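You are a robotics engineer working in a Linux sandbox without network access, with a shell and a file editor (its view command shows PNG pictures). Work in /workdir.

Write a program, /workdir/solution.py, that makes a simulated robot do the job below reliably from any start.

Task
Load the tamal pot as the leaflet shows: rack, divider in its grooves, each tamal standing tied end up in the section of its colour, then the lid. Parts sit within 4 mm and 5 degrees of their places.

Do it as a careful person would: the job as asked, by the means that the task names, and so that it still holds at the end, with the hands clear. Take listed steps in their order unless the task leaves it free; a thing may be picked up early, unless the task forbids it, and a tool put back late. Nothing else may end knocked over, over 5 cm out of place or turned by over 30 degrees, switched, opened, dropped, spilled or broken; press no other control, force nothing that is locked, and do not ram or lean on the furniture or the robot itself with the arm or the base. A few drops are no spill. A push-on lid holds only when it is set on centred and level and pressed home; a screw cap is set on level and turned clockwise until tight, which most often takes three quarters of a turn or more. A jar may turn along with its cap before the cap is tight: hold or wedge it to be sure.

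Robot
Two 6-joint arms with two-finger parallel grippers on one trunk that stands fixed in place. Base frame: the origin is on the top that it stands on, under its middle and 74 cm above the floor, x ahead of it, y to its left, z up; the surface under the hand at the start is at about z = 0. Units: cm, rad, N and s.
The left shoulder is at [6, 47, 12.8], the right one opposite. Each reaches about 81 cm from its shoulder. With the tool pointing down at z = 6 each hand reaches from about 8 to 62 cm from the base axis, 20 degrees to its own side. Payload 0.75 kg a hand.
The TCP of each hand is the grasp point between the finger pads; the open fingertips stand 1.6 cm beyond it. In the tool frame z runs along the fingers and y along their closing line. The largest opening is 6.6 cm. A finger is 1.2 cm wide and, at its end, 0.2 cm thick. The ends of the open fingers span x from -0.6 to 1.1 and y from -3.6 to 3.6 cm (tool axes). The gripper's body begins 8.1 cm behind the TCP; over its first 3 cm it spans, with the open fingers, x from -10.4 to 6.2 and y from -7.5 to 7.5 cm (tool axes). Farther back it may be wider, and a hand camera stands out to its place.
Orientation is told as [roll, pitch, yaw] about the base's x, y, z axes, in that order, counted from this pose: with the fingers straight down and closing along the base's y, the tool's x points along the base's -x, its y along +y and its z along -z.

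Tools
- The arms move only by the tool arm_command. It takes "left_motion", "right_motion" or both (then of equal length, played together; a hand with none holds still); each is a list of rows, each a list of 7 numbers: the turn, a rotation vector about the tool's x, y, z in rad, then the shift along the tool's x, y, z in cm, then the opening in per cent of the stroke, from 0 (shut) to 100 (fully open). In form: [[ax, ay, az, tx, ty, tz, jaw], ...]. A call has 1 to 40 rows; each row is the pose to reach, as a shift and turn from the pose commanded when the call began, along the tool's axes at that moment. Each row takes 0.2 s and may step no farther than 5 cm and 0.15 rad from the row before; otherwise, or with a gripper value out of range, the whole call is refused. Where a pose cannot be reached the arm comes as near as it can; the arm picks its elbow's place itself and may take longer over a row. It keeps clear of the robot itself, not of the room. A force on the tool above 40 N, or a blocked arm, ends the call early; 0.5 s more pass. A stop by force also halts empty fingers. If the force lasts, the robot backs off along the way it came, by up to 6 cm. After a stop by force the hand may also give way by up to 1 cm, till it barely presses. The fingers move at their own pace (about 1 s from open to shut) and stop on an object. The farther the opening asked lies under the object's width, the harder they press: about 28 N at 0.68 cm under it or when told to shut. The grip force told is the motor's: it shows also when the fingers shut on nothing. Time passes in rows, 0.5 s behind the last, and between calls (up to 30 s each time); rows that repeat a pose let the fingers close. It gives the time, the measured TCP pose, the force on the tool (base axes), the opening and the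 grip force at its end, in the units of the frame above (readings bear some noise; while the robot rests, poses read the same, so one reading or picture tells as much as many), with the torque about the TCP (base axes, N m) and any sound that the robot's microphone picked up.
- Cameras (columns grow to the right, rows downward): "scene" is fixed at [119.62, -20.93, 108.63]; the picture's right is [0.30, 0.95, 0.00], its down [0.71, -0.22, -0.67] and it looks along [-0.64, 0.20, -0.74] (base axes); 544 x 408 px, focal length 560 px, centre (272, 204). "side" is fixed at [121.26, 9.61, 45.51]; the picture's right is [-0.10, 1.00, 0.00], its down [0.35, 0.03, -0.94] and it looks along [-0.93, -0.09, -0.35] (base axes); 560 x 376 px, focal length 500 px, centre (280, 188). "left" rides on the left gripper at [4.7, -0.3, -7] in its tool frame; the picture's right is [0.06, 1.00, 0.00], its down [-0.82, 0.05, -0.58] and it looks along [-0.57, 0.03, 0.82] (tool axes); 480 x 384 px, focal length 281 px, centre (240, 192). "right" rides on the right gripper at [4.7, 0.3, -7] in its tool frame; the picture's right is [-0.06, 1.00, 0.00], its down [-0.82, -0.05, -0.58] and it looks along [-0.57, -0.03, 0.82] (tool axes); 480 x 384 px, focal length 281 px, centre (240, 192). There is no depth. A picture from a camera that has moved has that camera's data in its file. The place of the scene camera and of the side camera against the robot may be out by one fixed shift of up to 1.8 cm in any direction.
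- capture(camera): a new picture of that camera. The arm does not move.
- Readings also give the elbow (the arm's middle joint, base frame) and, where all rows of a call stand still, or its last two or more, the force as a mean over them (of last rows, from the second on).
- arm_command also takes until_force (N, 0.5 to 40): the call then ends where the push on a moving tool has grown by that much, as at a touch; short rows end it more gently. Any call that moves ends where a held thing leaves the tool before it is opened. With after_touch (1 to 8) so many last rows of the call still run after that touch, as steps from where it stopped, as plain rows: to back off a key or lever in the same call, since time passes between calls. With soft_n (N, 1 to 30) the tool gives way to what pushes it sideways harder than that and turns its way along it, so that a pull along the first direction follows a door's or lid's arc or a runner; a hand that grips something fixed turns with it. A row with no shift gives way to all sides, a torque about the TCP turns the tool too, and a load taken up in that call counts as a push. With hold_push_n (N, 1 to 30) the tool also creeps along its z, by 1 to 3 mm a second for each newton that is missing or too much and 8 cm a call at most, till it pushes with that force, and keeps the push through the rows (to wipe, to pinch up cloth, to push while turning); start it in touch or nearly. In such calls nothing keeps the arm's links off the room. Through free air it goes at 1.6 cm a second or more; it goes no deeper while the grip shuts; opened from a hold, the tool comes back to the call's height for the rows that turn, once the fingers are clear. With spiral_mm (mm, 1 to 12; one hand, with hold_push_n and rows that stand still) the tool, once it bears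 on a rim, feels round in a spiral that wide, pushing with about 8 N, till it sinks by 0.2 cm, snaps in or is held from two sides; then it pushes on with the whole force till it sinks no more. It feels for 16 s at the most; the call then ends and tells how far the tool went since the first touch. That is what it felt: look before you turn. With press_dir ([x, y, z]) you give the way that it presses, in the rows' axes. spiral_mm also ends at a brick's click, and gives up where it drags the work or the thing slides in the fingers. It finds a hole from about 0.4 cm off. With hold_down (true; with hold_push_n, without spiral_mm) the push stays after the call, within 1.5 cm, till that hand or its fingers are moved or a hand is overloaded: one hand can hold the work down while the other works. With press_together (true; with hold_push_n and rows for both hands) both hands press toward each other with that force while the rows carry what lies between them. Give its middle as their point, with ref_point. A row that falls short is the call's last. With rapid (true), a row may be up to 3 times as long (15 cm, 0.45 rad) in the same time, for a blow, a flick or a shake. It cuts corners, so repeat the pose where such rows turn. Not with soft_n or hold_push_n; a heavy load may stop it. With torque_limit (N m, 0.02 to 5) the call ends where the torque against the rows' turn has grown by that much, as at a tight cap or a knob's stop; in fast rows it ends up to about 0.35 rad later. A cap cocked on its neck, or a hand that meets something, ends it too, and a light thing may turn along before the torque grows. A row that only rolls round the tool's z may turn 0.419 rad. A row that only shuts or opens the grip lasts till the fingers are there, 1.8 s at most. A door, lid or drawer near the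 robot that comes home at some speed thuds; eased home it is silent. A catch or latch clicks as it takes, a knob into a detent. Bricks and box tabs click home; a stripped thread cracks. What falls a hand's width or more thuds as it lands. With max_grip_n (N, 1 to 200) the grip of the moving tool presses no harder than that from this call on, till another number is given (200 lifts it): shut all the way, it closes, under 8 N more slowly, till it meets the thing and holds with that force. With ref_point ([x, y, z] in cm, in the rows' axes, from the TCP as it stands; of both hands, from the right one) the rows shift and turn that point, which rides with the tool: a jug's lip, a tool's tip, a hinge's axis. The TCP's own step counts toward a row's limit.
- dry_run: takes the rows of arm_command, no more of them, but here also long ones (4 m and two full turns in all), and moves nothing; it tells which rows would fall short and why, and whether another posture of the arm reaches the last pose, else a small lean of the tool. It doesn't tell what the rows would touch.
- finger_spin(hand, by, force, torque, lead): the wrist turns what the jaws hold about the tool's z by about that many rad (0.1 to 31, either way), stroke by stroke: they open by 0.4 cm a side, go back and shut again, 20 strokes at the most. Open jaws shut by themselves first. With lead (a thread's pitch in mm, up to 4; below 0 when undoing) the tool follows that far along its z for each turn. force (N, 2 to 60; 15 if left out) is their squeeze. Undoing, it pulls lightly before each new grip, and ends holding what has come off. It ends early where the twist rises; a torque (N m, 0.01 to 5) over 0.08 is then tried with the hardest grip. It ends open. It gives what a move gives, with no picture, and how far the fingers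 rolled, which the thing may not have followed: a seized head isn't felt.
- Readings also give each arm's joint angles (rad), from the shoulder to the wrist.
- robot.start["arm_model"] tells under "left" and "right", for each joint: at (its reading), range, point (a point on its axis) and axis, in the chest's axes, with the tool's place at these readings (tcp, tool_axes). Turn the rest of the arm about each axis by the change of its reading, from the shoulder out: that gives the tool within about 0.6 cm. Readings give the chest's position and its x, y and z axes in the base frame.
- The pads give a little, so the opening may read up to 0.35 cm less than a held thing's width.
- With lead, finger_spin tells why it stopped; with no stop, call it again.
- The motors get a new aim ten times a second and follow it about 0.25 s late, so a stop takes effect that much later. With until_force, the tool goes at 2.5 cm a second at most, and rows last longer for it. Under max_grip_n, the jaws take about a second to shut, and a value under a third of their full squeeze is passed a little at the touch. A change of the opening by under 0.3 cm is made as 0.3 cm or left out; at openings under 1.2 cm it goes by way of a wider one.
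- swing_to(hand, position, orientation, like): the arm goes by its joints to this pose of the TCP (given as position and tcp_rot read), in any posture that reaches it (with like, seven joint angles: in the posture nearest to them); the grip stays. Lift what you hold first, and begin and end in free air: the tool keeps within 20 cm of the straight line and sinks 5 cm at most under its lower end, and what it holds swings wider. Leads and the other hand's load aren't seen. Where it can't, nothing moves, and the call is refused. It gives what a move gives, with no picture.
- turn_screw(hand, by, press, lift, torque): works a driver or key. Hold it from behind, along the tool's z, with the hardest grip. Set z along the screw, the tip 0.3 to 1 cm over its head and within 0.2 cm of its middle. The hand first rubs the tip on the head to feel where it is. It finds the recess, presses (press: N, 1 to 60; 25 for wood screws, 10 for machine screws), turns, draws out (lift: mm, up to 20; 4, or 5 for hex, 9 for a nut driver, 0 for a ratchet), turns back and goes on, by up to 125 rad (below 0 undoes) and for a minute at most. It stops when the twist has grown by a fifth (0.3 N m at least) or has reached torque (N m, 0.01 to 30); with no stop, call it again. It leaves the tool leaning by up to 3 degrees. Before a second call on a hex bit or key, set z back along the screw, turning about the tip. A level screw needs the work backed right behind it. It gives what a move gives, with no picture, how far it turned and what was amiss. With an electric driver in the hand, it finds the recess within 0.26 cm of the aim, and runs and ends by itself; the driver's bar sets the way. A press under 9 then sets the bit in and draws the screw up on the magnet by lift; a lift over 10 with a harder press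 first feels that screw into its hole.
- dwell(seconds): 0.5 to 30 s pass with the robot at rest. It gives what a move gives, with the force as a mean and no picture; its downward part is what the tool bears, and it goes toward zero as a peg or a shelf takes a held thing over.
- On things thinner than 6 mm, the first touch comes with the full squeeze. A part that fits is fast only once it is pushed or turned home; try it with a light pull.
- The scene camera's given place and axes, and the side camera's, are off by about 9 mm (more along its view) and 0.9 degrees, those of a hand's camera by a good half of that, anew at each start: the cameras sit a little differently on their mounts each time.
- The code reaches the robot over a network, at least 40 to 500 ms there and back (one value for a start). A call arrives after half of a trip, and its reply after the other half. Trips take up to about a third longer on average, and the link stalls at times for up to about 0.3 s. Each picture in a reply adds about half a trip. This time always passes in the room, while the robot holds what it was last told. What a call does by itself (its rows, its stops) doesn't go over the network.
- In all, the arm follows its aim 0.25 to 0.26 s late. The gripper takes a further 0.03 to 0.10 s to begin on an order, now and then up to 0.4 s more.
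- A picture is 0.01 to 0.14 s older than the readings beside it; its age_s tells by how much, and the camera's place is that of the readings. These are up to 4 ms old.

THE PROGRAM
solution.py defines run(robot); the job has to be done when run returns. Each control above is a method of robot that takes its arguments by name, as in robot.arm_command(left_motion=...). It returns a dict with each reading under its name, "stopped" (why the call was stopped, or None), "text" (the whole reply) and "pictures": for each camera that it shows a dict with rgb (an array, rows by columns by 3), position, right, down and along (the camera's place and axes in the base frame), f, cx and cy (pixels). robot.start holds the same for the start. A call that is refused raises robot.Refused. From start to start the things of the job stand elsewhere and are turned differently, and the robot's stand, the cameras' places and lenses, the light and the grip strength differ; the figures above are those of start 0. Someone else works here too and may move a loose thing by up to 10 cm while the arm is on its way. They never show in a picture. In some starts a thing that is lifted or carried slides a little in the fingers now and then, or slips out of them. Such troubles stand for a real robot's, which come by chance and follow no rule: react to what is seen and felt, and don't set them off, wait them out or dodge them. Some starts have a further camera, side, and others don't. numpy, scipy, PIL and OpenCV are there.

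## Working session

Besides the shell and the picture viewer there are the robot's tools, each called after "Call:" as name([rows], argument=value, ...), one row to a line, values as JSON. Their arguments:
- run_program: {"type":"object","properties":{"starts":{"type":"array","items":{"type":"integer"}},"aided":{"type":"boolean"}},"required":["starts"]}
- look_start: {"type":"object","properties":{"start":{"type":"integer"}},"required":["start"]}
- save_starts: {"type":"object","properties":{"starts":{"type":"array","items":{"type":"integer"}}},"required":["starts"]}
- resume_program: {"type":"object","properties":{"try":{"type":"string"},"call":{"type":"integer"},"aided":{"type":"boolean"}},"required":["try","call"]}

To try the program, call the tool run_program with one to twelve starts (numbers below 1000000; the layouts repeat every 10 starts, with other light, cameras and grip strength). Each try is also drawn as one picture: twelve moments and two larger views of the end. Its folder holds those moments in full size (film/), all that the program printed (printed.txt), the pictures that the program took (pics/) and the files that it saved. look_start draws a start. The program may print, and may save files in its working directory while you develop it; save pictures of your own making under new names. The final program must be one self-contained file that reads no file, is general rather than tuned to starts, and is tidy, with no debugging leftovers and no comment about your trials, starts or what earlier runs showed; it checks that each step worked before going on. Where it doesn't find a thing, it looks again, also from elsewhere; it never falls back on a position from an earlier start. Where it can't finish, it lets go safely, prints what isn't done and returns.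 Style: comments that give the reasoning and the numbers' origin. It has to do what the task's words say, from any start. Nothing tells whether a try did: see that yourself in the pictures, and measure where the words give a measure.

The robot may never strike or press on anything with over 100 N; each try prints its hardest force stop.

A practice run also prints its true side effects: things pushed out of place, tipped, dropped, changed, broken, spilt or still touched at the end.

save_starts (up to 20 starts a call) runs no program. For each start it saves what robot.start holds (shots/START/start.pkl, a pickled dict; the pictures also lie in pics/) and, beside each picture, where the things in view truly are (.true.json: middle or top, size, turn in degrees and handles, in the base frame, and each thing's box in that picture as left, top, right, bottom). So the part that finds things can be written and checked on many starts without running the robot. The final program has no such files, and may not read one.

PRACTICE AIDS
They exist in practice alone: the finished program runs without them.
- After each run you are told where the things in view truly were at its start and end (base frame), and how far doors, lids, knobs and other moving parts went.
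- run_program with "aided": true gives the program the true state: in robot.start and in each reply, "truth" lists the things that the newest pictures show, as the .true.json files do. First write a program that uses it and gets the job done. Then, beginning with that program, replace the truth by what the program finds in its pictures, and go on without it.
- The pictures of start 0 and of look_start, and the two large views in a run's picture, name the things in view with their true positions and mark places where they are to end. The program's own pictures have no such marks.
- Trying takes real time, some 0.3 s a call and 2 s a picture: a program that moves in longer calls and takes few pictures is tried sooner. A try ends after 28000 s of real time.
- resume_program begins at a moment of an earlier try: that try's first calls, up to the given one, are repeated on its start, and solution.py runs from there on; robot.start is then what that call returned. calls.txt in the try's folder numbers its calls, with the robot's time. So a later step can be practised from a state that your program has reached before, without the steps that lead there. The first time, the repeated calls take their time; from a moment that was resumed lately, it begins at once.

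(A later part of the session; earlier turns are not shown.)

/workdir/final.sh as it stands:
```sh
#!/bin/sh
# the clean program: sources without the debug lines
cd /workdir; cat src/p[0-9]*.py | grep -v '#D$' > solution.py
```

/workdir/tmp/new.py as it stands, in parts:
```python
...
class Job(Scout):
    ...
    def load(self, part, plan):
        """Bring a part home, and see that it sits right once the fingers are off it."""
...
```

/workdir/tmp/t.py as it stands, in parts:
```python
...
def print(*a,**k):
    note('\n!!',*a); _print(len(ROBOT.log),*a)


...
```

```bash
cd /workdir && cat src/p7_scout.py
```

```text
# ---------------------------------------------------------------- looking

class Scout:
    """Keeps the belief true to the room, and moves the empty hands to look where it has to."""
    WORK_AREA = (np.array([35.0, 0.0, 0.0]), 45.0)      # middle and radius of all that either arm reaches
    VIEWS = ((0, 0), (0, 50), (-25, 0), (0, -50))       # lean and heading; at a lean of -25 the camera looks straight down

    def __init__(self, robot):
        self.robot, self.belief, self.things = robot, Belief(), []
        self.arms = [Arm(robot, self.belief, side) for side in ("left", "right")]
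        self.sight, self.planner = Sight(self.belief, self.things, self.arms), Planner(self.things, self.arms)
        self.cameras = {name: Camera(self.belief, camera_reading(data), spread_of(1.5, 0.8, 0.8))
                        for name, data in robot.start["pictures"].items() if name in ("scene", "side")}
        self.pot, self.leaflet = Pot("pot"), Leaflet("leaflet")
        self.rack, self.divider, self.lid = Rack("rack"), Divider("divider"), Lid("lid")
        self.large = (self.pot, self.rack, self.divider, self.lid, self.leaflet)
        self.tamales = [Tamal(colour) for colour in COLOURS for _ in range(3)]
        self.calibrated, self.tuned = set(), set()      # arms whose camera's seat is known; whose joints' errors are too
        self.sure = set()       # things that a hand's camera has found, and that have been left alone since

    def other(self, arm):
        return self.arms[arm is self.arms[0]]

    def nearest_arm(self, place):
        return min(self.arms, key=lambda arm: norm(place - arm.chain.shoulder))

    def in_pot(self, part):
        return self.pot.pose.inverse() @ part.pose

    def over_pot(self, place):
        return self.pot in self.things and norm((place - self.pot.pose.t)[:2]) < Pot.BEAD + 0.5

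    def put(self, thing, pose, spread, parent=None):
        """Believe that a thing has this pose in the room; from now on it moves with the parent."""
        local = parent.pose.inverse() @ pose if parent else pose
        if thing.frame is None:
            thing.frame = Frame(self.belief, local, spread, parent)
        thing.frame.seat(local, spread, parent)
        if thing not in self.things:
            self.things.append(thing)

    def lose(self, thing):
        """No longer count on a thing's pose, which is kept only as a place to begin the search."""
        self.put(thing, thing.pose, spread_of(1, 1, 1))
        self.things.remove(thing)
        self.sure.discard(thing)

    # ------------------------------------------------------------ in one picture

    def doubt(self, picture, thing):
        """How far (cm) and by what turn (degrees) a thing may lie from where the picture should show it."""
        pose, twists = thing.frame.locate()
        twists = twists - picture.camera.locate()[1]
        shifts = twists[3:] + np.cross(twists[:3].T, pose(6 * UP)).T
        P = self.belief.P
        return np.sqrt(np.linalg.eigvalsh(shifts @ P @ shifts.T)[-1]), np.degrees(np.sqrt(twists[2] @ P @ twists[2]))

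    def accept(self, picture, thing, pose):
        """Fit a thing near a pose. Gives the share of its outline that matches, or 0 if the belief rejects it."""
        before = self.belief.x.copy(), self.belief.P.copy()
        share, surprise = self.sight.fit(picture, thing, pose)
        note(thing.name, 'sh%.2f su%.1f' % (share, surprise), '' if share > thing.SHARE and surprise < 7 else 'REJ')  #D
        if share > thing.SHARE and surprise < 7:
            if thing is self.pot:
                self.sight.sample_wood(picture, thing)
            return share
        self.belief.x, self.belief.P = before
        return 0

    def see(self, picture, thing):
        """Refine a thing's pose, as accept does. Gives 0 if the picture doesn't show it where it is believed to be."""
        shift, swing = self.doubt(picture, thing)
        # A hand that isn't calibrated yet sees things askew and at another height.
        rough = shift > 1.2
        matches = [self.sight.search(picture, thing, thing.pose.shifted(rise * UP), 0.2 + 3 * shift, min(8, 3 * swing, thing.SYMMETRY))
                   for rise in ((-3, -1.5, 0, 1.5, 3) if rough else (0,))]
        if rough:
            matches = [self.sight.climb([picture], thing, pose, 2) for _, pose in matches]
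        score, pose = max(matches, key=lambda match: match[0])
        note('|see d%.2f sc%.2f' % (shift, score), '' if score > thing.SCORE else thing.name + ' NO')  #D
        return score > thing.SCORE and self.accept(picture, thing, pose)

    def discover(self, picture, thing, centre, reach, least=0.0):
        """Look for a standing thing anywhere within reach of a place; the match has to score that much at least."""
        yaw = thing.pose.yaw if thing.frame else 0.0
        for score, pose in self.sight.scan(picture, thing, centre, reach, yaw):
            note('|disc', thing.name, 'sc%.2f' % score, pose.t[:2])  #D
            # From afar, chance matches reach 0.5 and true ones 0.6 or more.
            if score < max(least, thing.SCORE + 0.1 if picture.fingers else 0.55):
                break
            before = thing.frame and (thing.pose, thing.frame.parent, thing in self.things)
            self.put(thing, pose, spread_of([4, 4, 0.03], 0.1, 10 if thing.SYMMETRY else 0.1))
            if self.accept(picture, thing, pose):
                return True
            if before:
                self.put(thing, before[0], spread_of([0.5, 0.5, 0.1], 0.5, 2), before[1])
            if not (before and before[2]):
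                self.things.remove(thing)
        return False

    def match_load(self, arm, pictures, pose, coarse=1):
        """The best match of the load if it has slid from that pose, and swung about the closing line: (score, pose)."""
        part, tool, step = arm.load, arm.pose, 0.1 * coarse
        closing, steps = tool.R[:, 1], np.arange(-14, 15)
        shifts = grid(np.arange(-1.2, 1.21, step), np.arange(-2.4, 0.81, step)) @ [np.cross(closing, UP), UP]
        poses = [pose.swung(closing * angle, tool(part.PAD)) for angle in np.radians(steps * coarse ** 2)]
        return self.sight.best(pictures, part, poses, shifts, coarse, 0.06 * (norm(shifts) + 0.15 * np.abs(steps)[:, None]))

    def see_load(self, arm, pictures):
        """Find how the load lies in the fingers."""
        part, tool = arm.load, arm.pose
        score, pose = self.match_load(arm, pictures, part.pose)
        if part.origin.tilt > 20:
            # Taken up lying, it may have swung right round to hang by its weight.
            match = self.match_load(arm, pictures, self.match_load(arm, pictures, part.pose, 3)[1])
            note('|swing sc%.2f tilt %.0f' % (match[0], match[1].tilt))  #D
            if match[0] > max(score + 0.1, part.SCORE):
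                score, pose = match
                self.put(part, pose, spread_of(0.2, 2, 2), arm.hand)
        change = tool.inverse() @ pose @ part.frame.local.inverse()
        moved = norm(change(part.PAD) - part.PAD) + 0.15 * change.tilt
        note('|load sc%.2f ang%.0f' % (score, change.tilt), change(part.PAD) - part.PAD)  #D
        if score < part.SCORE:
            return False
        slide, swing = 0.06 + moved / 2, np.radians(0.6 + 3 * moved)
        part.frame.loosen([slide, 0.02, slide, 0.003, swing, 0.003])
        guess, seen = tool.inverse() @ pose, False
        for picture in pictures:
            seen = self.accept(picture, part, part.pose if seen else arm.pose @ guess) or seen
        return seen

    def calibrate(self, arm, picture):
        """Find the camera's seat from where it shows the fingers."""
        shifts = grid(*[np.arange(-1.2, 1.21, 0.1)] * 3)
        scores = self.sight.scores(picture, arm.fingers, arm.pose, shifts, 1)
        if self.accept(picture, arm.fingers, arm.pose.shifted(shifts[scores >= 0.97 * scores.max()].mean(axis=0))):
            self.calibrated.add(arm)

    # ------------------------------------------------------------ from several places

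    def travel(self, arm, goal):
        arm.drive(self.planner.way(arm, goal, 12.0 if arm.load else 20.0))

    def make_way(self, arm, place):
        if norm((arm.pose.t - place)[:2]) < 20:
            self.travel(arm, self.planner.parking(arm, place))

    def fixed_picture(self, name):
        return Picture(self.robot.capture(camera=name)["pictures"][name], self.cameras[name])

    def view(self, arm, target, distance=26.0, lean=0, aside=0, keep_off=None):
        """Bring a hand's camera to bear on a point, and take a picture."""
        arm.opening = arm.STROKE
        self.travel(arm, self.planner.viewpoint(arm, target, distance, lean, aside, keep_off))
        picture = arm.look()
        if arm not in self.calibrated:
            self.calibrate(arm, picture)
        return picture

    def views(self, place):
        """Pictures of a place from several sides, as far as they can be had."""
        arm = self.nearest_arm(place)
        target = self.pot.pose(9 * UP) if self.over_pot(place) else place * [1, 1, 0] + (BOARD + 4) * UP
        with contextlib.suppress(Failed):
            self.make_way(self.other(arm), place)
        for lean, aside in self.VIEWS:
            with contextlib.suppress(Failed):
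                yield self.view(arm, target, 26, lean, aside)

    def leads(self, thing):
        """Places to look for a thing: where it was, where the fixed cameras show its like, then all over."""
        if thing.frame:
            yield thing.pose(thing.HEIGHT / 2 * UP)
        if thing.origin:
            yield from (thing.origin.t, self.pot.pose.t)
        for name in self.cameras:
            for _, pose in self.sight.scan(self.fixed_picture(name), thing, *self.WORK_AREA)[:2]:
                yield pose.t
        yield from grid((8, 30, 52), (-22, 0, 22), [BOARD])

    def hunt(self, pictures, part, place):
        """Look for a part that may have fallen into any attitude."""
        score, pose = self.sight.hunt(pictures, part, place, 16)
        note('|hunt', part.name, 'sc%.2f' % score, pose.t, 'axis', pose.R[:, 2])  #D
        if score < part.SCORE + 0.05:
            return False
        if isinstance(part, Tamal) and pose.tilt < 8:
            # It can't rest at so small a tilt. Of its turn, only a quarter turn shows.
            upright = [Pose(turn_z((part.origin or part.pose).yaw + by), pose(6 * UP) - 6 * UP) for by in (0, 90)]
            pose = max(upright, key=lambda pose: self.sight.climb(pictures, part, pose, 1)[0])
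        inside = self.over_pot(pose(part.HEIGHT / 2 * UP))
        self.put(part, pose, spread_of(0.25, 2, 5), self.pot.frame if inside else None)
        return True

    def find(self, thing):
        """Make sure of a thing's pose with a hand's camera."""
        may_have_fallen = isinstance(thing, Part) and thing.frame
        # One picture doesn't tell whether a tamal stands in the tray, on it or beside the board.
        needs_hunt = may_have_fallen and isinstance(thing, Tamal)
        if needs_hunt:
            self.lose(thing)
        for place in self.leads(thing):
            stills = []
            for picture in self.views(place):
                share = thing in self.things and self.see(picture, thing)
                # A fair match may lie at a wrong turn: the rack's outer holes repeat every 20 degrees.
                if not needs_hunt and (share > 0.8 or self.discover(picture, thing, place, 15) or share):
                    self.sure.add(thing)
                    return
                # Things that are known nearby tell just where the camera was.
                for near in sorted(self.sure, key=lambda near: norm(near.pose.t - place))[:3]:
                    self.see(picture, near)
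                stills.append(picture.still())
            if may_have_fallen and len(stills) > 1 and self.hunt(stills, thing, place):
                self.sure.add(thing)
                return
        raise Missing(f"the {thing.name} is nowhere to be seen")

    def glance(self):
        """Keep track from afar of the large things outside the pot, since someone may move them."""
        picture = self.fixed_picture("scene")
        for thing in self.large:
            if thing not in self.things and not thing.origin:
                self.discover(picture, thing, *self.WORK_AREA)
            elif thing in self.things and not thing.frame.parent:
                score = self.sight.search(picture, thing, thing.pose, 1.0)[0]
                note('|glance', thing.name, '%.2f' % score)  #D
                if score < 0.5 and self.discover(picture, thing, thing.pose.t, 12, score + 0.15):
                    self.sure.discard(thing)

    # ------------------------------------------------------------ getting to know the place

    def begin(self):
        """Find the large things roughly, from afar."""
        pictures = [Picture(self.robot.start["pictures"][name], camera) for name, camera in self.cameras.items()]
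        for thing in self.large:
            any(self.discover(picture, thing, *self.WORK_AREA) for picture in pictures)
        for arm in self.arms:
            arm.fix_aim()

    def tune(self, arm):
        """Calibrate an arm on the pot from three sides. A false match in one picture shows as a poor one in the others."""
        for least, turned in ((0.75, 0), (0.65, 20), (0.55, -20)):
            before = self.belief.x.copy(), self.belief.P.copy()
            self.calibrated.discard(arm)
            shares = [self.see(self.view(arm, self.pot.pose.t + 9 * UP, distance, lean, aside + turned), self.pot)
                      for distance, lean, aside in ((24, 0, 0), (30, 20, 35), (32, 30, -10))]
            if arm in self.calibrated and min(shares) > least:
                self.tuned.add(arm)
                return
            note('|RETUNE')  #D
            self.belief.x, self.belief.P = before
        self.lose(self.pot)
        raise Failed(f"the {arm.side} hand's camera doesn't show the pot and its fingers as it should")

    def survey(self):
        """Calibrate each arm, and count the tamales."""
        if self.pot not in self.things:
            self.find(self.pot)
        for arm in sorted(set(self.arms) - self.tuned, key=lambda arm: norm(self.pot.pose.t - arm.pose.t)):
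            self.tune(arm)
        self.sure.add(self.pot)
        while missing := [tamal for tamal in self.tamales if tamal not in self.things]:
            first = max(missing, key=lambda tamal: tamal.colour == "red")     # red is the surest from afar
            self.find(first)
            for aside in (-25, 25):
                known = [tamal for tamal in self.tamales if tamal in self.things]
                centre = np.mean([tamal.pose.t for tamal in known], axis=0)
                picture = self.view(self.nearest_arm(centre), centre + 5 * UP, aside=aside)
                for tamal in self.tamales:
                    if not (tamal in known and self.see(picture, tamal)):
                        self.discover(picture, tamal, centre, 15)
        self.square_tamales(picture)

    def square_tamales(self, picture):
        """Take the tamales' turn from the tray's rows; their nearly round outlines only tell the wider side."""
        steps = np.array([a.pose.t - b.pose.t for a, b in itertools.combinations(self.tamales, 2)])
        steps = steps[norm(steps) < 1.25 * np.sort(norm(steps))[5]]
        row = np.degrees(np.angle(np.sum((steps[:, 0] + 1j * steps[:, 1]) ** 4))) / 4
        yaw = max((row, row + 90), key=lambda yaw: sum(
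            self.sight.search(picture, tamal, Pose(turn_z(yaw), tamal.pose.t), 0.2)[0] for tamal in self.tamales))
        note('|yaw', yaw)  #D
        for tamal in self.tamales:
            tamal.frame.reorient(turn_z(yaw), spread_of(0, 0.3, 1.5))
            tamal.frame.loosen(spread_of([0.25, 0.25, 0], 0, 0))
            # The tray is part of the board; its pockets lie 6.5 cm apart.
            self.planner.fixtures.append((*tamal.pose.t[:2], BOARD + Tamal.POCKET, 4.7))
        self.sure.update(self.tamales)
```

```bash
cd /workdir && cat src/p8_job.py
```

```text
# ---------------------------------------------------------------- the job

class Job(Scout):
    PATIENCE = 14       # steps in a row that bring no part home

    def __init__(self, robot):
        super().__init__(robot)
        self.batches = [[self.rack], [self.divider], *(self.tamales[k:k + 3] for k in (0, 3, 6)), [self.lid]]
        self.done, self.surveyed = set(), False
        self.stirred = False    # whether the tamales in the pot need another look

    # ------------------------------------------------------------ taking and letting go

    def post_watcher(self, arm, part, hold, end, target):
        """A load hides its goal from its own hand's camera, so the other hand watches from the side."""
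        poses = [(pose @ hold).shifted(rise * UP) for pose in (part.pose, end) for rise in (0, max(part.LIFT, 8))]
        angles = [q for q in map(arm.reach, poses) if q is not None] + [arm.hand.q]
        keep_off = np.vstack([arm.balls(q, part.OPENING) for q in angles] + [(*target + 7 * UP, 9)])
        return self.view(self.other(arm), target, 30, 30, 0, keep_off)

    def pick(self, arm, part, hold):
        """Close on a part and lift it; gives how far it has slid in the fingers.

        It is looked at again at each step, since it may have been moved.
        """
        arm.opening = part.opening(hold)
        self.travel(arm, part.hover(part.pose, hold))
        self.sure.discard(part)
        if not self.see(arm.look(), part):
            raise Failed(f"the {part.name} is no longer where it was")
        arm.settle(part.hover(part.pose, hold), part.PAD, 0.25)
        arm.move(part.pose @ hold, speed=6.0)
        self.see(arm.look(), part)
        arm.settle(part.pose @ hold, part.PAD, 0.13, 5)
        gap = arm.grip(0.0, part.FORCE)
        note('|gap', gap)  #D
        if not part.GAPS[0] < gap < part.GAPS[1]:
            raise Failed(f"the fingers didn't close on the {part.name}")
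        aside = 0 * UP if part.frame.parent or part in self.tamales else self.planner.sidestep(arm, part)
        arm.load, arm.load_gap, part.origin = part, gap, part.pose.shifted(aside)
        self.put(part, part.pose, spread_of(0.15, 1.5, 1.5), arm.hand)
        pinch = part.frame.local.inverse()(part.PAD)
        way = [1.2 * UP] * bool(aside.any()) + [aside + self.planner.lift(arm, part, arm.pose) * UP]
        arm.move(*map(arm.pose.shifted, way), speed=7.0)
        self.check_load(arm, [arm.look()])
        return norm(part.frame.local(pinch) - part.PAD)

    def check_load(self, arm, pictures):
        """A tamal may be hard to see down in the pot, but it keeps the fingers apart."""
        part = arm.load
        note('|gap', arm.hand.gap)  #D
        if not arm.holding:
            raise Failed(f"the {part.name} has slipped out")
        if not self.see_load(arm, pictures) and not isinstance(part, Tamal):
            raise Failed(f"the {part.name} isn't seen in the fingers")

    def carrying(self, arm, pose):
        """The tool's pose that gives the load this pose."""
        return pose @ arm.load.frame.local.inverse()

    def let_go(self, arm, pose, parent=None):
        """Open, and draw the fingers up off the load, which comes to rest at that pose."""
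        part, arm.load = arm.load, None
        self.put(part, pose, spread_of([0.2, 0.2, 0.1], 1, 2), parent)
        arm.grip(max(part.OPENING, arm.hand.gap + 1.15))
        arm.move(part.hover(pose, pose.inverse() @ arm.pose), speed=6.0)

    def arrived(self, arm, pose, goal):
        """Whether the load, at that pose, has come down to its goal. One that is held up also wedges the fingers apart."""
        return (arm.holding and arm.hand.gap < arm.load_gap + 0.4
                and pose.t[2] < goal.t[2] + arm.load.HANG and (goal.inverse() @ pose).tilt < 3.5)

    def set_down(self, arm, pose):
        """Bring the load to rest at a pose on the board, or where it was taken from."""
        part = arm.load
        self.see_load(arm, [arm.look()])
        if norm((part.pose.t - pose.t)[:2]) > 1.5:
            tool = self.carrying(arm, pose)
            self.travel(arm, tool.shifted(self.planner.lift(arm, part, tool) * UP))
            self.see_load(arm, [arm.look()])
        # A tamal may catch on its pocket's edge; then it is raised and lowered again.
        for attempt in range(3):
            if attempt:
                arm.move(arm.pose.shifted(2.5 * UP), speed=5.0)
            for height in (2.5, -0.1):
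                if part.pose.t[2] > pose.t[2] + height:
                    self.see(self.other(arm).look(), part)
                    arm.settle(self.carrying(arm, pose).shifted((part.pose.t[2] - pose.t[2]) * UP), part.frame.local.t, 0.18, 3)
                    with contextlib.suppress(Failed):
                        arm.move(self.carrying(arm, pose).shifted(height * UP), speed=4.0, learn=False, until_force=12)
                    self.see_load(arm, [arm.look()])
            note('|down', part.pose.t - pose.t, (pose.inverse() @ part.pose).tilt)  #D
            if not arm.holding or self.arrived(arm, part.pose, pose):
                break
        self.let_go(arm, pose, self.pot.frame if self.over_pot(pose.t) else None)

    def free(self, arm):
        """Leave the hand empty, open and raised, whatever has gone wrong. A load goes back where it came from."""
        if arm.holding:
            with contextlib.suppress(Failed):
                self.set_down(arm, arm.load.origin)
        if arm.holding:
            with contextlib.suppress(Failed):
                arm.move(arm.pose.shifted((BOARD - arm.load.pose.t[2]) * UP), speed=3.0, learn=False, until_force=10)
        if arm.load:
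            self.lose(arm.load)
            arm.load = None
        with contextlib.suppress(Failed):
            if arm.opening == 0:
                arm.grip(max(Tamal.OPENING, arm.hand.gap + 1.15))
            if arm.pose.t[2] < 16:
                arm.move(arm.pose.shifted(5 * UP), speed=6.0)

    # ------------------------------------------------------------ into the pot; poses are in the pot's frame

    def watch(self, arm, entering=False):
        """Look at the load and the pot from both hands."""
        pictures = [self.other(arm).look(), arm.look()]
        self.pot.frame.loosen(spread_of([0.03, 0.03, 0], 0, 0.2))
        if not any([self.see(picture, self.pot) for picture in pictures]) and entering:
            self.sure.discard(self.pot)
            raise Failed("the pot is no longer where it was")
        if arm.load is self.divider:
            self.rack.frame.loosen(spread_of([0.08, 0.08, 0], 0.2, 0.5))
            for picture in pictures:
                self.see(picture, self.rack)
        self.check_load(arm, pictures)
        pose = self.in_pot(arm.load)  #D
        note('|at', pose.t, 'tilt', np.degrees(pose.R[:2, 2]), 'yaw %.1f' % pose.yaw, arm.reply[arm.side + '_force'])  #D

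    def loading(self, arm, pose):
        return self.carrying(arm, self.pot.pose @ pose)

    def staged(self, arm, seat, stage):
        """The load's pose at the end of a stage."""
        outward = -unit(seat.R @ arm.load.frame.local.inverse().t * [1, 1, 0])
        place = self.in_pot(self.rack)(Rack.HEIGHT * UP) if stage.on_post else seat.t
        return Pose(turn(np.cross(UP, outward) * np.radians(stage.tilt)) @ seat.R,
                    place * [1, 1, 0] + stage.shift * outward + stage.height * UP)

    def sink(self, arm, start, end, circle):
        """Lower the load. Circling lets it find its way past an edge before it bears on it hard."""
        if circle:
            count, angles = int((start.t[2] - end.t[2]) / 0.05), [arm.hand.q]
            for k in range(1, count + 1):
                pose = start.toward(end, k / count).shifted(circle * min(1, k / 3, (count - k) / 3) * heading(55 * k))
                angles.append(arm.hand.angles_for(self.loading(arm, pose), angles[-1]))
                if angles[-1] is None:
                    raise Failed(f"the {arm.side} arm can't reach into the pot")
            arm.drive(angles[1:], learn=False)
            return
        # The arm gives 7 N for each cm that it is held up, so a long way down needs a guard.
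        guard = dict(until_force=18) if start.t[2] - end.t[2] > 3 else {}
        for _ in range(3):
            arm.move(self.loading(arm, end), speed=5.0, learn=False, **guard)
            if abs(self.in_pot(arm.load).t[2] - end.t[2]) < 0.25:
                return

    def land(self, arm, seat):
        """Set the load down from just above its seat. True if it has come to rest there."""
        part, last = arm.load, arm.load.STAGES[-1]
        arm.settle(self.loading(arm, self.staged(arm, seat, last)), part.frame.local.t, part.PLAY, 3)
        for _ in range(2):
            for _ in range(5):
                arm.move(self.loading(arm, seat), speed=3.0, learn=False)
                miss = self.in_pot(part).t - seat.t
                note('|land', miss)  #D
                if miss[2] < 0.4 * part.HANG and norm(miss[:2]) < part.PLAY:
                    break
            if last.watched:
                self.watch(arm)
            if not self.arrived(arm, self.in_pot(part), seat):
                return False
            if norm((self.in_pot(part).t - seat.t)[:2]) < part.PLAY + 0.06:
                break
        return True

    def insert(self, arm, seat):
        """Lower the load to its seat in stages; where it catches, draw back, level it and begin again."""
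        part, entry = arm.load, arm.load.STAGES[0]
        self.travel(arm, self.loading(arm, self.staged(arm, seat, entry)))
        for attempt in range(part.ATTEMPTS):
            self.watch(arm, entering=True)
            start = self.staged(arm, seat, entry)
            arm.settle(self.loading(arm, start), part.frame.local.t, part.AIM)
            for stage in part.STAGES[1:]:
                end = self.staged(arm, seat, stage)
                note('|to', end.t)  #D
                self.sink(arm, start, end, stage.circle * (1 + attempt / 10))
                if stage.watched:
                    self.watch(arm)
                if not self.arrived(arm, self.in_pot(part), end):
                    break
                start = end
            else:
                if self.land(arm, seat):
                    return
            note('|CAUGHT')  #D
            arm.move(arm.pose.shifted((entry.height - self.in_pot(part).t[2]) * UP), speed=4.0)
        raise Failed(f"the {part.name} doesn't go in")

    # ------------------------------------------------------------ the steps

    def load(self, part, plan):
        """Bring a part home, and see that it sits right once the fingers are off it."""
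        _, arm, hold, seat = plan
        note('\n== %s risk %.1f %s yaw %.0f lean %.0f seat %.0f' % (part.name, plan.risk, arm.side, bearing((part.pose @ hold).R[:, 1]) - 90, 180 - hold.tilt, seat.yaw), part.pose.t)  #D
        if not self.see(self.post_watcher(arm, part, hold, self.pot.pose @ seat, self.pot.pose(12 * UP)), self.pot):
            self.sure.discard(self.pot)
            raise Failed("the pot is no longer where it was")
        if self.pick(arm, part, hold) > 0.9:
            raise Failed(f"the {part.name} has slid too far to be put in")
        self.stirred = part in self.tamales
        self.insert(arm, seat)
        pose = self.in_pot(part)
        self.let_go(arm, self.pot.pose @ Pose(turn_z(pose.yaw), (*pose.t[:2], part.REST)), self.pot.frame)
        seen = [self.see(picture, part) for picture in (self.other(arm).look(), arm.look())]
        pose = self.in_pot(part)
        note('|home', pose.t, 'tilt', np.degrees(pose.R[:2, 2]), 'yaw %.1f' % pose.yaw)  #D
        if not any(seen) or not part.is_home(pose):
            raise Failed(f"the {part.name} isn't seen to sit right")
        self.done.add(part)
        self.stirred = part in self.tamales and self.done.issuperset(self.tamales)

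    def rescue(self, tamal):
        """Stand a tamal that can't go straight into the pot on a free spot of the board. False if it can't be had."""
        # The board has no hollows, so what lies between two things' places is on it.
        places = [self.pot.pose.t] + [(part.origin or part.pose).t for part in (self.rack, self.divider, self.lid) if part.frame]
        spots = [(a + b)[:2] / 2 for a, b in itertools.combinations_with_replacement(places, 2)]
        risk, arm, hold, end = self.planner.rescue(tamal, spots, self.pot)
        if arm:
            note('\n== RESCUE %s risk %.1f %s lean %.0f at %.1f tool' % (tamal.name, risk, arm.side, 180 - hold.tilt, hold(tamal.PAD)[2]), (tamal.pose @ hold).R[:, 2], 'end', end.t, end.tilt, (end @ hold).R[:, 2])  #D
            self.post_watcher(arm, tamal, hold, end, end.t + 5 * UP)
            self.pick(arm, tamal, hold)
            # It swings in the fingers as it comes off its support, so the true hold may call for another end.
            self.set_down(arm, self.planner.footing(arm, tamal, [(tamal.frame.local.inverse(), 0)], spots, self.pot).end or end)
        return bool(arm)

    def inspect(self):
        """See that the tamales in the pot still stand in their places; any other is to be done again."""
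        unseen = self.done.intersection(self.tamales)
        for picture in self.views(self.pot.pose.t) if unseen else ():
            self.see(picture, self.pot)
            for tamal in [tamal for tamal in self.tamales if tamal in unseen]:
                tamal.frame.loosen(spread_of([0.1, 0.1, 0], 1, 0))
                if self.see(picture, tamal) and tamal.is_home(self.in_pot(tamal)):
                    unseen.remove(tamal)
            if not unseen:
                break
        self.done -= unseen
        self.sure -= unseen
        self.stirred = False

    def allot_slots(self, batch):
        """Fill a row from far to near, so that the hand never passes low over the earlier ones."""
        section = self.pot.pose @ batch[0].section
        free = [slot for slot in Tamal.SLOTS if slot not in [tamal.slot for tamal in self.done.intersection(batch)]]
        for tamal in set(batch) - self.done:
            shoulder = self.nearest_arm(tamal.pose.t).chain.shoulder
            if tamal.frame.parent:
                tamal.slot = min(free, key=lambda slot: norm(section((*slot, 0)) - tamal.pose.t))
            else:
                tamal.slot = max(free, key=lambda slot: norm(section((*slot, 0)) - shoulder))

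    def step(self):
        """Do the next thing that the leaflet's order and the present state call for."""
        if not self.surveyed:
            self.survey()
            self.surveyed = True
        self.glance()
        batch = next(batch for batch in self.batches if not self.done.issuperset(batch))
        waiting = [part for part in batch if part not in self.done]
        for thing in (self.pot, *waiting):
            if thing not in self.sure:
                self.find(thing)
        tamales = batch[0] in self.tamales
        if tamales:
            self.allot_slots(batch)
        for part in waiting:
            if part.is_home(self.in_pot(part)):
                self.done.add(part)
                return
        strays = [part for part in waiting if tamales and (part.frame.parent or part.pose.tilt > 20)]
        if any(self.rescue(tamal) for tamal in strays):
            return
        if self.stirred:
            self.inspect()
            return
        plans = {part: self.planner.stance(part, part.pose, self.pot) for part in waiting if part not in strays}
        # One that has been handled before may stand less safely, so it goes first.
        part = min(plans, key=lambda part: plans[part].risk - 20 * bool(part.origin), default=None)
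        if part and plans[part].arm:
            self.load(part, plans[part])
        elif not (tamales and any(self.rescue(tamal) for tamal in plans)):
            self.sure -= set(waiting)
            if tamales:
                # Those of another colour may be in the way, and the order among tamales does no harm.
                self.batches.remove(batch)
                self.batches.insert(-1, batch)
            # The elbow passes close over the leaflet, whose bulk is drawn generously.
            self.leaflet.berth = max(-0.5, self.leaflet.berth - 0.5)
            raise Failed(f"no arm can take the {waiting[0].name}")

    def work(self):
        idle = most = 0
        while self.lid not in self.done and idle < self.PATIENCE:
            try:
                self.step()
            except Failed as trouble:
                note('\nTROUBLE')  #D
                print(f"Beginning anew: {trouble}.")
                for arm in self.arms:
                    self.free(arm)
            idle = 0 if len(self.done) > most else idle + 1
            most = max(most, len(self.done))

    def finish(self):
        """Take the hands away, and tell how far the job has got."""
        for arm in self.arms:
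            self.free(arm)
            with contextlib.suppress(Failed):
                self.make_way(arm, self.pot.pose.t if self.pot.frame else self.WORK_AREA[0])
        undone = [part.name for batch in self.batches for part in batch if part not in self.done]
        print("Not in place: " + ", ".join(undone) + "." if undone else "The pot is loaded and closed.")


def run(robot):
    job = Job(robot)
    job.begin()
    try:
        job.work()
    except Missing as missing:
        print(f"Giving up: {missing}.")
    job.finish()
```

```bash
cd /workdir && cat tmp/cmp.py; echo ------; cat tmp/mapview.py; echo -----; cat dev/pixels.py; echo -----; cat tmp/plane.py; ls tmp/pix tmp/lab runs
```

```text
"""old against new: search scores and fit shares of the tamales in stored pictures"""
import sys,glob,pickle,numpy as np,collections
np.set_printoptions(precision=2,suppress=True,linewidth=220)
def env(f):
    G={}; exec(open(f).read(),G); return G
ENV=[env(f) for f in sys.argv[1].split(',')]
class Fing:
    def solids(s): return []
def pics(G,E):
    cams={}
    for e in E:
        B=G['Belief'](); C=G.get('Camera',G['Frame']); cam=C(B,G['Pose'](e['R'],e['t']),np.full(6,1e-4))
        if e['cam'] in cams and hasattr(cam,'wood'): cam.wood=cams[e['cam']].wood
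        cams[e['cam']]=cam
        p=G['Picture'](dict(f=e['f'],cx=e['centre'][0]+.5,cy=e['centre'][1]+.5,rgb=e['rgb']),cam)
        h,w=e['rgb'].shape[:2]; p.maps['clear']=np.unpackbits(e['clear'])[:h*w].reshape(h,w)>0; p.fingers=Fing()
        things=[]
        for name,R,t,par in e['things']:
            th=G['Tamal'](name.split()[0]) if 'tamal' in name else G[name.capitalize()](name)
            th.frame=G['Frame'](B,G['Pose'](R,t),G['spread_of'](0.2,1,1)); th.par=par
            if par: th.sunk=lambda pose:-np.inf
            things.append(th)
        S=G['Sight'](B,things,[])
        if hasattr(S,'sample_wood'): S.sample_wood(p,[t for t in things if t.name=='pot'][0])
        yield e,p,S,things
def rows(G,E):
    out=[]
    for k,(e,p,S,things) in enumerate(pics(G,E)):
        if not e['surveyed'] or e['cam']=='scene' or e['n']%2: continue
        for th in things:
            if 'tamal' not in th.name or np.linalg.norm(th.pose.t-e['t'])>(24 if th.par!='hand' else 45): continue
            o=S.visible(p,th,th.pose)
            if len(o.points)<30 or p.clear(p.project(th.pose(o.points))).sum()<30: continue
            sc,pose=S.search(p,th,th.pose,0.3); b=S.belief; x,P=b.x.copy(),b.P.copy(); t0=th.pose(np.array([0,0,7.]))
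            sh,su=S.fit(p,th,pose); d=np.linalg.norm(th.pose(np.array([0,0,7.]))-t0); b.x,b.P=x,P
            out.append((e['n'],th.number,{'':0,'hand':1,'pot':2}[th.par],sc,sh,d))
    return np.array(out)
if __name__=='__main__':
  for name in sys.argv[2:]:
    E=pickle.load(open(f'/workdir/tmp/lab/{name}.pkl','rb')); R=[rows(G,E) for G in ENV]
    for w,wn in enumerate(('tray','hand','pot')):
        print(name,wn.ljust(4),' | '.join('GRP'[c]+' '+' > '.join('%.2f/%.2f/%.2f'%tuple(np.median(r[(r[:,1]==c)&(r[:,2]==w),3:],0)) if ((r[:,1]==c)&(r[:,2]==w)).any() else '-' for r in R) for c in range(3)),flush=True)
------
import sys; args=sys.argv[1:]; sys.argv=['','tmp/final_v30.py,tmp/new.py']; sys.path[:0]=['/workdir/tmp','/workdir']
from cmp import *; from mont import mont; import cv2
ims=[];labs=[]
for a in args:
    name,*ns=a.split(':'); E=pickle.load(open(f'/workdir/tmp/lab/{name}.pkl','rb'))
    for (e,p0,_,_),(_,p1,S,things) in zip(pics(ENV[0],E),pics(ENV[1],E)):
        if str(e['n']) not in ns: continue
        im=e['rgb'][...,::-1].copy()
        for th in things:
            if 'tamal' in th.name:
                for q in p1.project(th.pose(np.array([[0,0,0],[0,0,5],[0,0,10.]]))): cv2.circle(im,tuple(np.clip(q,-999,999).astype(int)),2,[(0,255,0),(0,0,255),(255,0,0)][th.number],-1)
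        h=p0.husks; n=p1.husks
        ims+=[im,(np.dstack([h[2],h[0],h[1]])*255).astype(np.uint8),(np.dstack([n[2].mean(-1),n[0][...,0],n[1][...,0]])*255).astype(np.uint8)]; labs+=[f'{name} {e["n"]}','old','new']
mont(ims,'/workdir/tmp/m.png',6,0.667,labs)
-----
import sys,glob,os; sys.path[:0]=['/workdir/dev','/workdir']
from masks import *
rng=np.random.default_rng(0)
for f in sorted(glob.glob('/workdir/tmp/lab/*.pkl')):
    o=f.replace('/lab/','/pix/')
    if os.path.exists(o): continue
    rows=[]
    for e in pickle.load(open(f,'rb')):
        if not e['surveyed'] or e['cam'] not in('left','right'): continue
        l,w=labels(e,3); soft=cv2.GaussianBlur(e['rgb'].astype(np.float32),(0,0),1.0)[::3,::3]
        for k in range(1,7):
            i=np.flatnonzero(l.ravel()==k); i=rng.permutation(i)[:300]
            rows.append(np.c_[np.full(len(i),e['n']),np.full(len(i),e['cam']=='right'),np.full(len(i),k),w.ravel()[i],soft.reshape(-1,3)[i]].astype(np.float32))
    pickle.dump(np.vstack(rows),open(o,'wb')); print(o,flush=True)
-----
import sys,glob,pickle,numpy as np,cv2; sys.path[:0]=['/workdir']
from mont import mont
def chroma(v):
    l=np.log(v+0.02)+2.5*v
    return np.c_[l[:,0]-l[:,1],l[:,2]-l[:,1]]
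A=[]
for f in sorted(glob.glob('tmp/pix/*.pkl')):
    P=pickle.load(open(f,'rb'))
    for c in(0,1):
        q=P[P[:,1]==c]; v=q[:,4:]/255; ch=chroma(v); ok=(q[:,2]==4)&(v.max(1)<0.97)&(v.max(1)>0.4)
        A.append(np.c_[q[:,2:4],v,ch-np.median(ch[ok],0)])
A=np.vstack(A); pickle.dump(A,open('tmp/allpix.pkl','wb'))
col={1:(0,200,0),2:(0,0,255),3:(255,0,255),4:(0,200,200),5:(255,255,255),6:(255,160,0)}
ims=[];labs=[]; m=A[:,2:5].max(1)
for lab,sel,ks in (('dark',(m<0.3)&(A[:,1]<2),(1,2,3,4)),('mid',(m>0.3)&(m<0.6)&(A[:,1]<2),(1,2,3,4)),('bright',(m>0.6)&(m<0.98)&(A[:,1]<2),(1,2,3,4)),('clipped',(m>0.98)&(A[:,1]<2),(1,2,3,4)),
                   ('pot dark',(m<0.3)&(A[:,1]==2),(1,2,3)),('pot',(m>0.3)&(m<0.98)&(A[:,1]==2),(1,2,3)),('steel dark',m<0.3,(5,6)),('steel',(m>0.3)&(m<0.98),(5,6))):
    im=np.zeros((480,480,3),np.float32)
    for k in ks:
        q=A[sel&(A[:,0]==k)]; H=np.histogram2d(-q[:,6],q[:,5],bins=240,range=[[-1.5,1.5],[-1.2,1.8]])[0]
        H=cv2.resize(np.log1p(H)/np.log1p(H.max()+1),(480,480)); im=np.maximum(im,H[...,None]**1.3*col[k])
    im=im.astype(np.uint8)
    for t in np.arange(-1.5,2,0.5):
        x=int((t+1.2)*160); y=int((1.5-t)*160); im[:,np.clip(x,0,479)]|=40 if t else 90; im[np.clip(y,0,479)]|=40 if t else 90
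    ims.append(im); labs.append(lab)
mont(ims,'tmp/m.png',4,1,labs)
runs:
029_start3
029_start30
029_start31
029_start32
029_start35
029_start36
029_start38
030_start40
030_start41
030_start42
030_start43
030_start44
030_start45
033_start10
033_start11
033_start12
033_start16
033_start3
033_start7
034_start11
034_start12
034_start14
034_start15
034_start18
034_start19

tmp/lab:
029_start3.pkl
029_start30.pkl
029_start31.pkl
029_start32.pkl
029_start35.pkl
029_start36.pkl
029_start38.pkl
033_start10.pkl
033_start16.pkl
033_start7.pkl
034_start11.pkl
034_start12.pkl
034_start14.pkl
034_start15.pkl
034_start18.pkl
034_start19.pkl

tmp/pix:
029_start3.pkl
029_start30.pkl
029_start31.pkl
029_start32.pkl
029_start35.pkl
029_start36.pkl
029_start38.pkl
033_start10.pkl
033_start16.pkl
033_start7.pkl
034_start11.pkl
034_start12.pkl
034_start14.pkl
034_start15.pkl
034_start18.pkl
034_start19.pkl
```

```bash
cd /workdir && cat > tmp/rp.py <<'E'
import sys,glob,pickle,numpy as np
np.set_printoptions(precision=2,suppress=True,linewidth=220)
def chroma(v):
    l=np.log(v+0.02)+2.5*v
    return np.c_[l[:,0]-l[:,1],l[:,2]-l[:,1]]
for f in sorted(glob.glob('tmp/pix/*.pkl')):
    P=pickle.load(open(f,'rb'))
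    for c in(0,1):
        q=P[P[:,1]==c]; v=q[:,4:]/255; ch=chroma(v); ok=(q[:,2]==4)&(v.max(1)<0.97)&(v.max(1)>0.4)
        w=np.median(ch[ok],0); ch=ch-w; wv=np.median(v[q[:,2]==4],0)
        s=f[8:-4].ljust(12)+str(c)+' wood '+str(wv)
        for k in (2,3):
            m=(q[:,2]==k)&(q[:,3]==0)
            if m.sum()<50: s+=' -'; continue
            s+=' | '+'RP'[k-2]+' G'+str(np.percentile(v[m,1],[10,50,90]))+' r'+str(np.percentile(ch[m,0],[10,50,90]))+' b'+str(np.percentile(ch[m,1],[10,50,90]))
        print(s)
E
python3 tmp/rp.py
```

```text
029_start3  0 wood [0.85 0.7  0.5 ] | R G[0.17 0.33 0.46] r[0.98 1.33 1.5 ] b[0.16 0.26 0.47] | P G[0.41 0.7  0.86] r[-0.2   0.23  0.44] b[0.6  0.65 0.75]
029_start3  1 wood [0.89 0.77 0.56] | R G[0.16 0.21 0.37] r[0.67 1.44 1.54] b[0.19 0.27 0.43] | P G[0.4  0.52 0.6 ] r[0.41 0.48 0.53] b[0.61 0.67 0.77]
029_start30 0 wood [0.88 0.73 0.51] | R G[0.13 0.24 0.33] r[0.93 1.34 1.56] b[0.22 0.33 0.55] | P G[0.36 0.58 0.71] r[0.31 0.43 0.53] b[0.65 0.72 0.82]
029_start30 1 wood [0.87 0.71 0.48] | R G[0.15 0.2  0.47] r[-0.07  1.38  1.48] b[0.25 0.31 0.61] | P G[0.35 0.51 0.61] r[0.37 0.46 0.53] b[0.63 0.69 0.78]
029_start31 0 wood [0.85 0.71 0.47] | R G[0.12 0.19 0.27] r[0.9  1.29 1.43] b[0.25 0.39 0.58] | P G[0.33 0.49 0.59] r[0.34 0.43 0.53] b[0.64 0.77 0.83]
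029_start31 1 wood [0.85 0.68 0.44] | R G[0.13 0.19 0.48] r[-0.21  1.25  1.38] b[0.24 0.36 0.65] | P G[0.31 0.44 0.59] r[0.3  0.42 0.49] b[0.62 0.69 0.79]
029_start32 0 wood [0.83 0.65 0.45] | R G[0.13 0.23 0.29] r[0.88 1.33 1.52] b[0.24 0.32 0.54] | P G[0.34 0.54 0.65] r[0.3  0.42 0.51] b[0.63 0.7  0.8 ]
029_start32 1 wood [0.88 0.71 0.49] | R G[0.15 0.2  0.38] r[0.29 1.36 1.49] b[0.3  0.37 0.59] | P G[0.39 0.54 0.63] r[0.38 0.45 0.5 ] b[0.7  0.76 0.83]
029_start35 0 wood [0.88 0.74 0.51] | R G[0.18 0.32 0.51] r[0.99 1.32 1.52] b[0.23 0.33 0.51] | P G[0.45 0.71 0.94] r[-0.34  0.24  0.5 ] b[0.66 0.76 0.79]
029_start35 1 wood [0.89 0.72 0.5 ] | R G[0.21 0.27 0.55] r[-0.1   1.45  1.59] b[0.23 0.29 0.62] | P G[0.46 0.65 0.79] r[0.06 0.42 0.52] b[0.66 0.72 0.78]
029_start36 0 wood [0.74 0.65 0.47] | R G[0.12 0.22 0.3 ] r[0.91 1.31 1.48] b[0.23 0.31 0.52] | P G[0.33 0.54 0.69] r[0.26 0.36 0.46] b[0.68 0.76 0.81]
029_start36 1 wood [0.75 0.63 0.44] | R G[0.15 0.2  0.28] r[1.02 1.36 1.46] b[0.24 0.3  0.42] | P G[0.35 0.5  0.62] r[0.37 0.43 0.49] b[0.64 0.72 0.79]
029_start38 0 wood [0.78 0.64 0.44] | R G[0.11 0.21 0.27] r[0.9  1.28 1.43] b[0.24 0.32 0.5 ] | P G[0.31 0.5  0.6 ] r[0.3  0.39 0.47] b[0.65 0.72 0.78]
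029_start38 1 wood [0.75 0.62 0.43] | R G[0.12 0.17 0.22] r[0.95 1.3  1.38] b[0.22 0.27 0.4 ] | P G[0.31 0.42 0.52] r[0.36 0.42 0.47] b[0.6  0.68 0.75]
033_start10 0 wood [0.82 0.65 0.44] | R G[0.11 0.18 0.26] r[0.8  1.15 1.29] b[0.3  0.45 0.58] | P G[0.28 0.45 0.55] r[0.25 0.34 0.44] b[0.66 0.81 0.9 ]
033_start10 1 wood [0.72 0.58 0.38] | R G[0.12 0.17 0.38] r[-0.19  1.22  1.32] b[0.28 0.37 0.65] | P G[0.29 0.43 0.54] r[0.3  0.37 0.42] b[0.68 0.73 0.81]
033_start16 0 wood [0.78 0.66 0.46] | R G[0.12 0.21 0.29] r[0.74 1.2  1.37] b[0.27 0.46 0.58] | P G[0.28 0.48 0.6 ] r[0.27 0.36 0.47] b[0.66 0.83 0.94]
033_start16 1 wood [0.73 0.63 0.45] | R G[0.11 0.15 0.2 ] r[1.06 1.28 1.36] b[0.21 0.28 0.38] | P G[0.25 0.38 0.48] r[0.39 0.44 0.48] b[0.57 0.65 0.73]
033_start7  0 wood [0.8  0.66 0.47] | R G[0.13 0.2  0.3 ] r[0.82 1.26 1.41] b[0.22 0.35 0.54] | P G[0.3  0.49 0.65] r[0.24 0.39 0.49] b[0.62 0.77 0.84]
033_start7  1 wood [0.85 0.7  0.47] | R G[0.17 0.22 0.47] r[-0.15  1.34  1.47] b[0.28 0.37 0.67] | P G[0.37 0.51 0.62] r[0.35 0.43 0.49] b[0.68 0.75 0.81]
034_start11 0 wood [0.88 0.73 0.52] | R G[0.14 0.27 0.38] r[0.94 1.35 1.52] b[0.25 0.34 0.54] | P G[0.35 0.61 0.79] r[0.11 0.38 0.52] b[0.63 0.76 0.81]
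034_start11 1 wood [0.74 0.62 0.44] | R G[0.13 0.17 0.49] r[-0.2   1.33  1.42] b[0.13 0.23 0.57] | P G[0.28 0.4  0.51] r[0.36 0.47 0.53] b[0.52 0.59 0.69]
034_start12 0 wood [0.78 0.67 0.5 ] | R G[0.13 0.19 0.29] r[0.85 1.26 1.43] b[0.2  0.3  0.49] | P G[0.32 0.48 0.62] r[0.27 0.42 0.52] b[0.56 0.71 0.8 ]
034_start12 1 wood [0.67 0.55 0.39] | R G[0.15 0.2  0.35] r[-0.01  1.29  1.42] b[0.19 0.27 0.55] | P G[0.34 0.47 0.59] r[0.32 0.4  0.46] b[0.6  0.69 0.76]
034_start14 0 wood [0.91 0.8  0.58] | R G[0.15 0.32 0.58] r[0.85 1.31 1.53] b[0.2  0.37 0.54] | P G[0.42 0.75 1.  ] r[-0.42  0.26  0.55] b[0.66 0.8  0.87]
034_start14 1 wood [0.78 0.65 0.47] | R G[0.11 0.17 0.34] r[0.73 1.23 1.36] b[0.21 0.32 0.54] | P G[0.33 0.44 0.59] r[0.37 0.44 0.51] b[0.56 0.66 0.77]
034_start15 0 wood [0.8  0.68 0.46] | R G[0.13 0.22 0.32] r[0.81 1.28 1.46] b[0.2  0.34 0.5 ] | P G[0.27 0.48 0.62] r[-0.    0.41  0.52] b[0.37 0.72 0.78]
034_start15 1 wood [0.84 0.69 0.44] | R G[0.14 0.19 0.42] r[-0.02  1.35  1.46] b[0.25 0.33 0.59] | P G[0.28 0.42 0.58] r[0.34 0.49 0.56] b[0.51 0.63 0.74]
034_start18 0 wood [0.93 0.72 0.45] | R G[0.12 0.2  0.3 ] r[0.86 1.18 1.38] b[0.33 0.47 0.62] | P G[0.32 0.5  0.62] r[0.21 0.37 0.47] b[0.68 0.8  0.87]
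034_start18 1 wood [0.75 0.63 0.41] | R G[0.14 0.18 0.24] r[0.96 1.29 1.4 ] b[0.29 0.35 0.46] | P G[0.32 0.45 0.57] r[0.34 0.4  0.46] b[0.66 0.74 0.8 ]
034_start19 0 wood [1.   0.85 0.56] | R G[0.17 0.28 0.39] r[0.92 1.33 1.54] b[0.24 0.34 0.5 ] | P G[0.46 0.68 0.86] r[-0.42  0.25  0.49] b[0.08 0.67 0.74]
034_start19 1 wood [0.79 0.62 0.41] | R G[0.16 0.21 0.43] r[-0.    1.3   1.42] b[0.21 0.28 0.56] | P G[0.26 0.52 0.72] r[-0.4   0.1   0.46] b[0.06 0.62 0.75]
```

```bash
cd /workdir && ./final.sh >/dev/null; cp solution.py tmp/new.py; OPENBLAS_NUM_THREADS=1 python3 tmp/mapview.py 034_start19:342:366:406 034_start14:20:22:24
```

```text
(no output)
```

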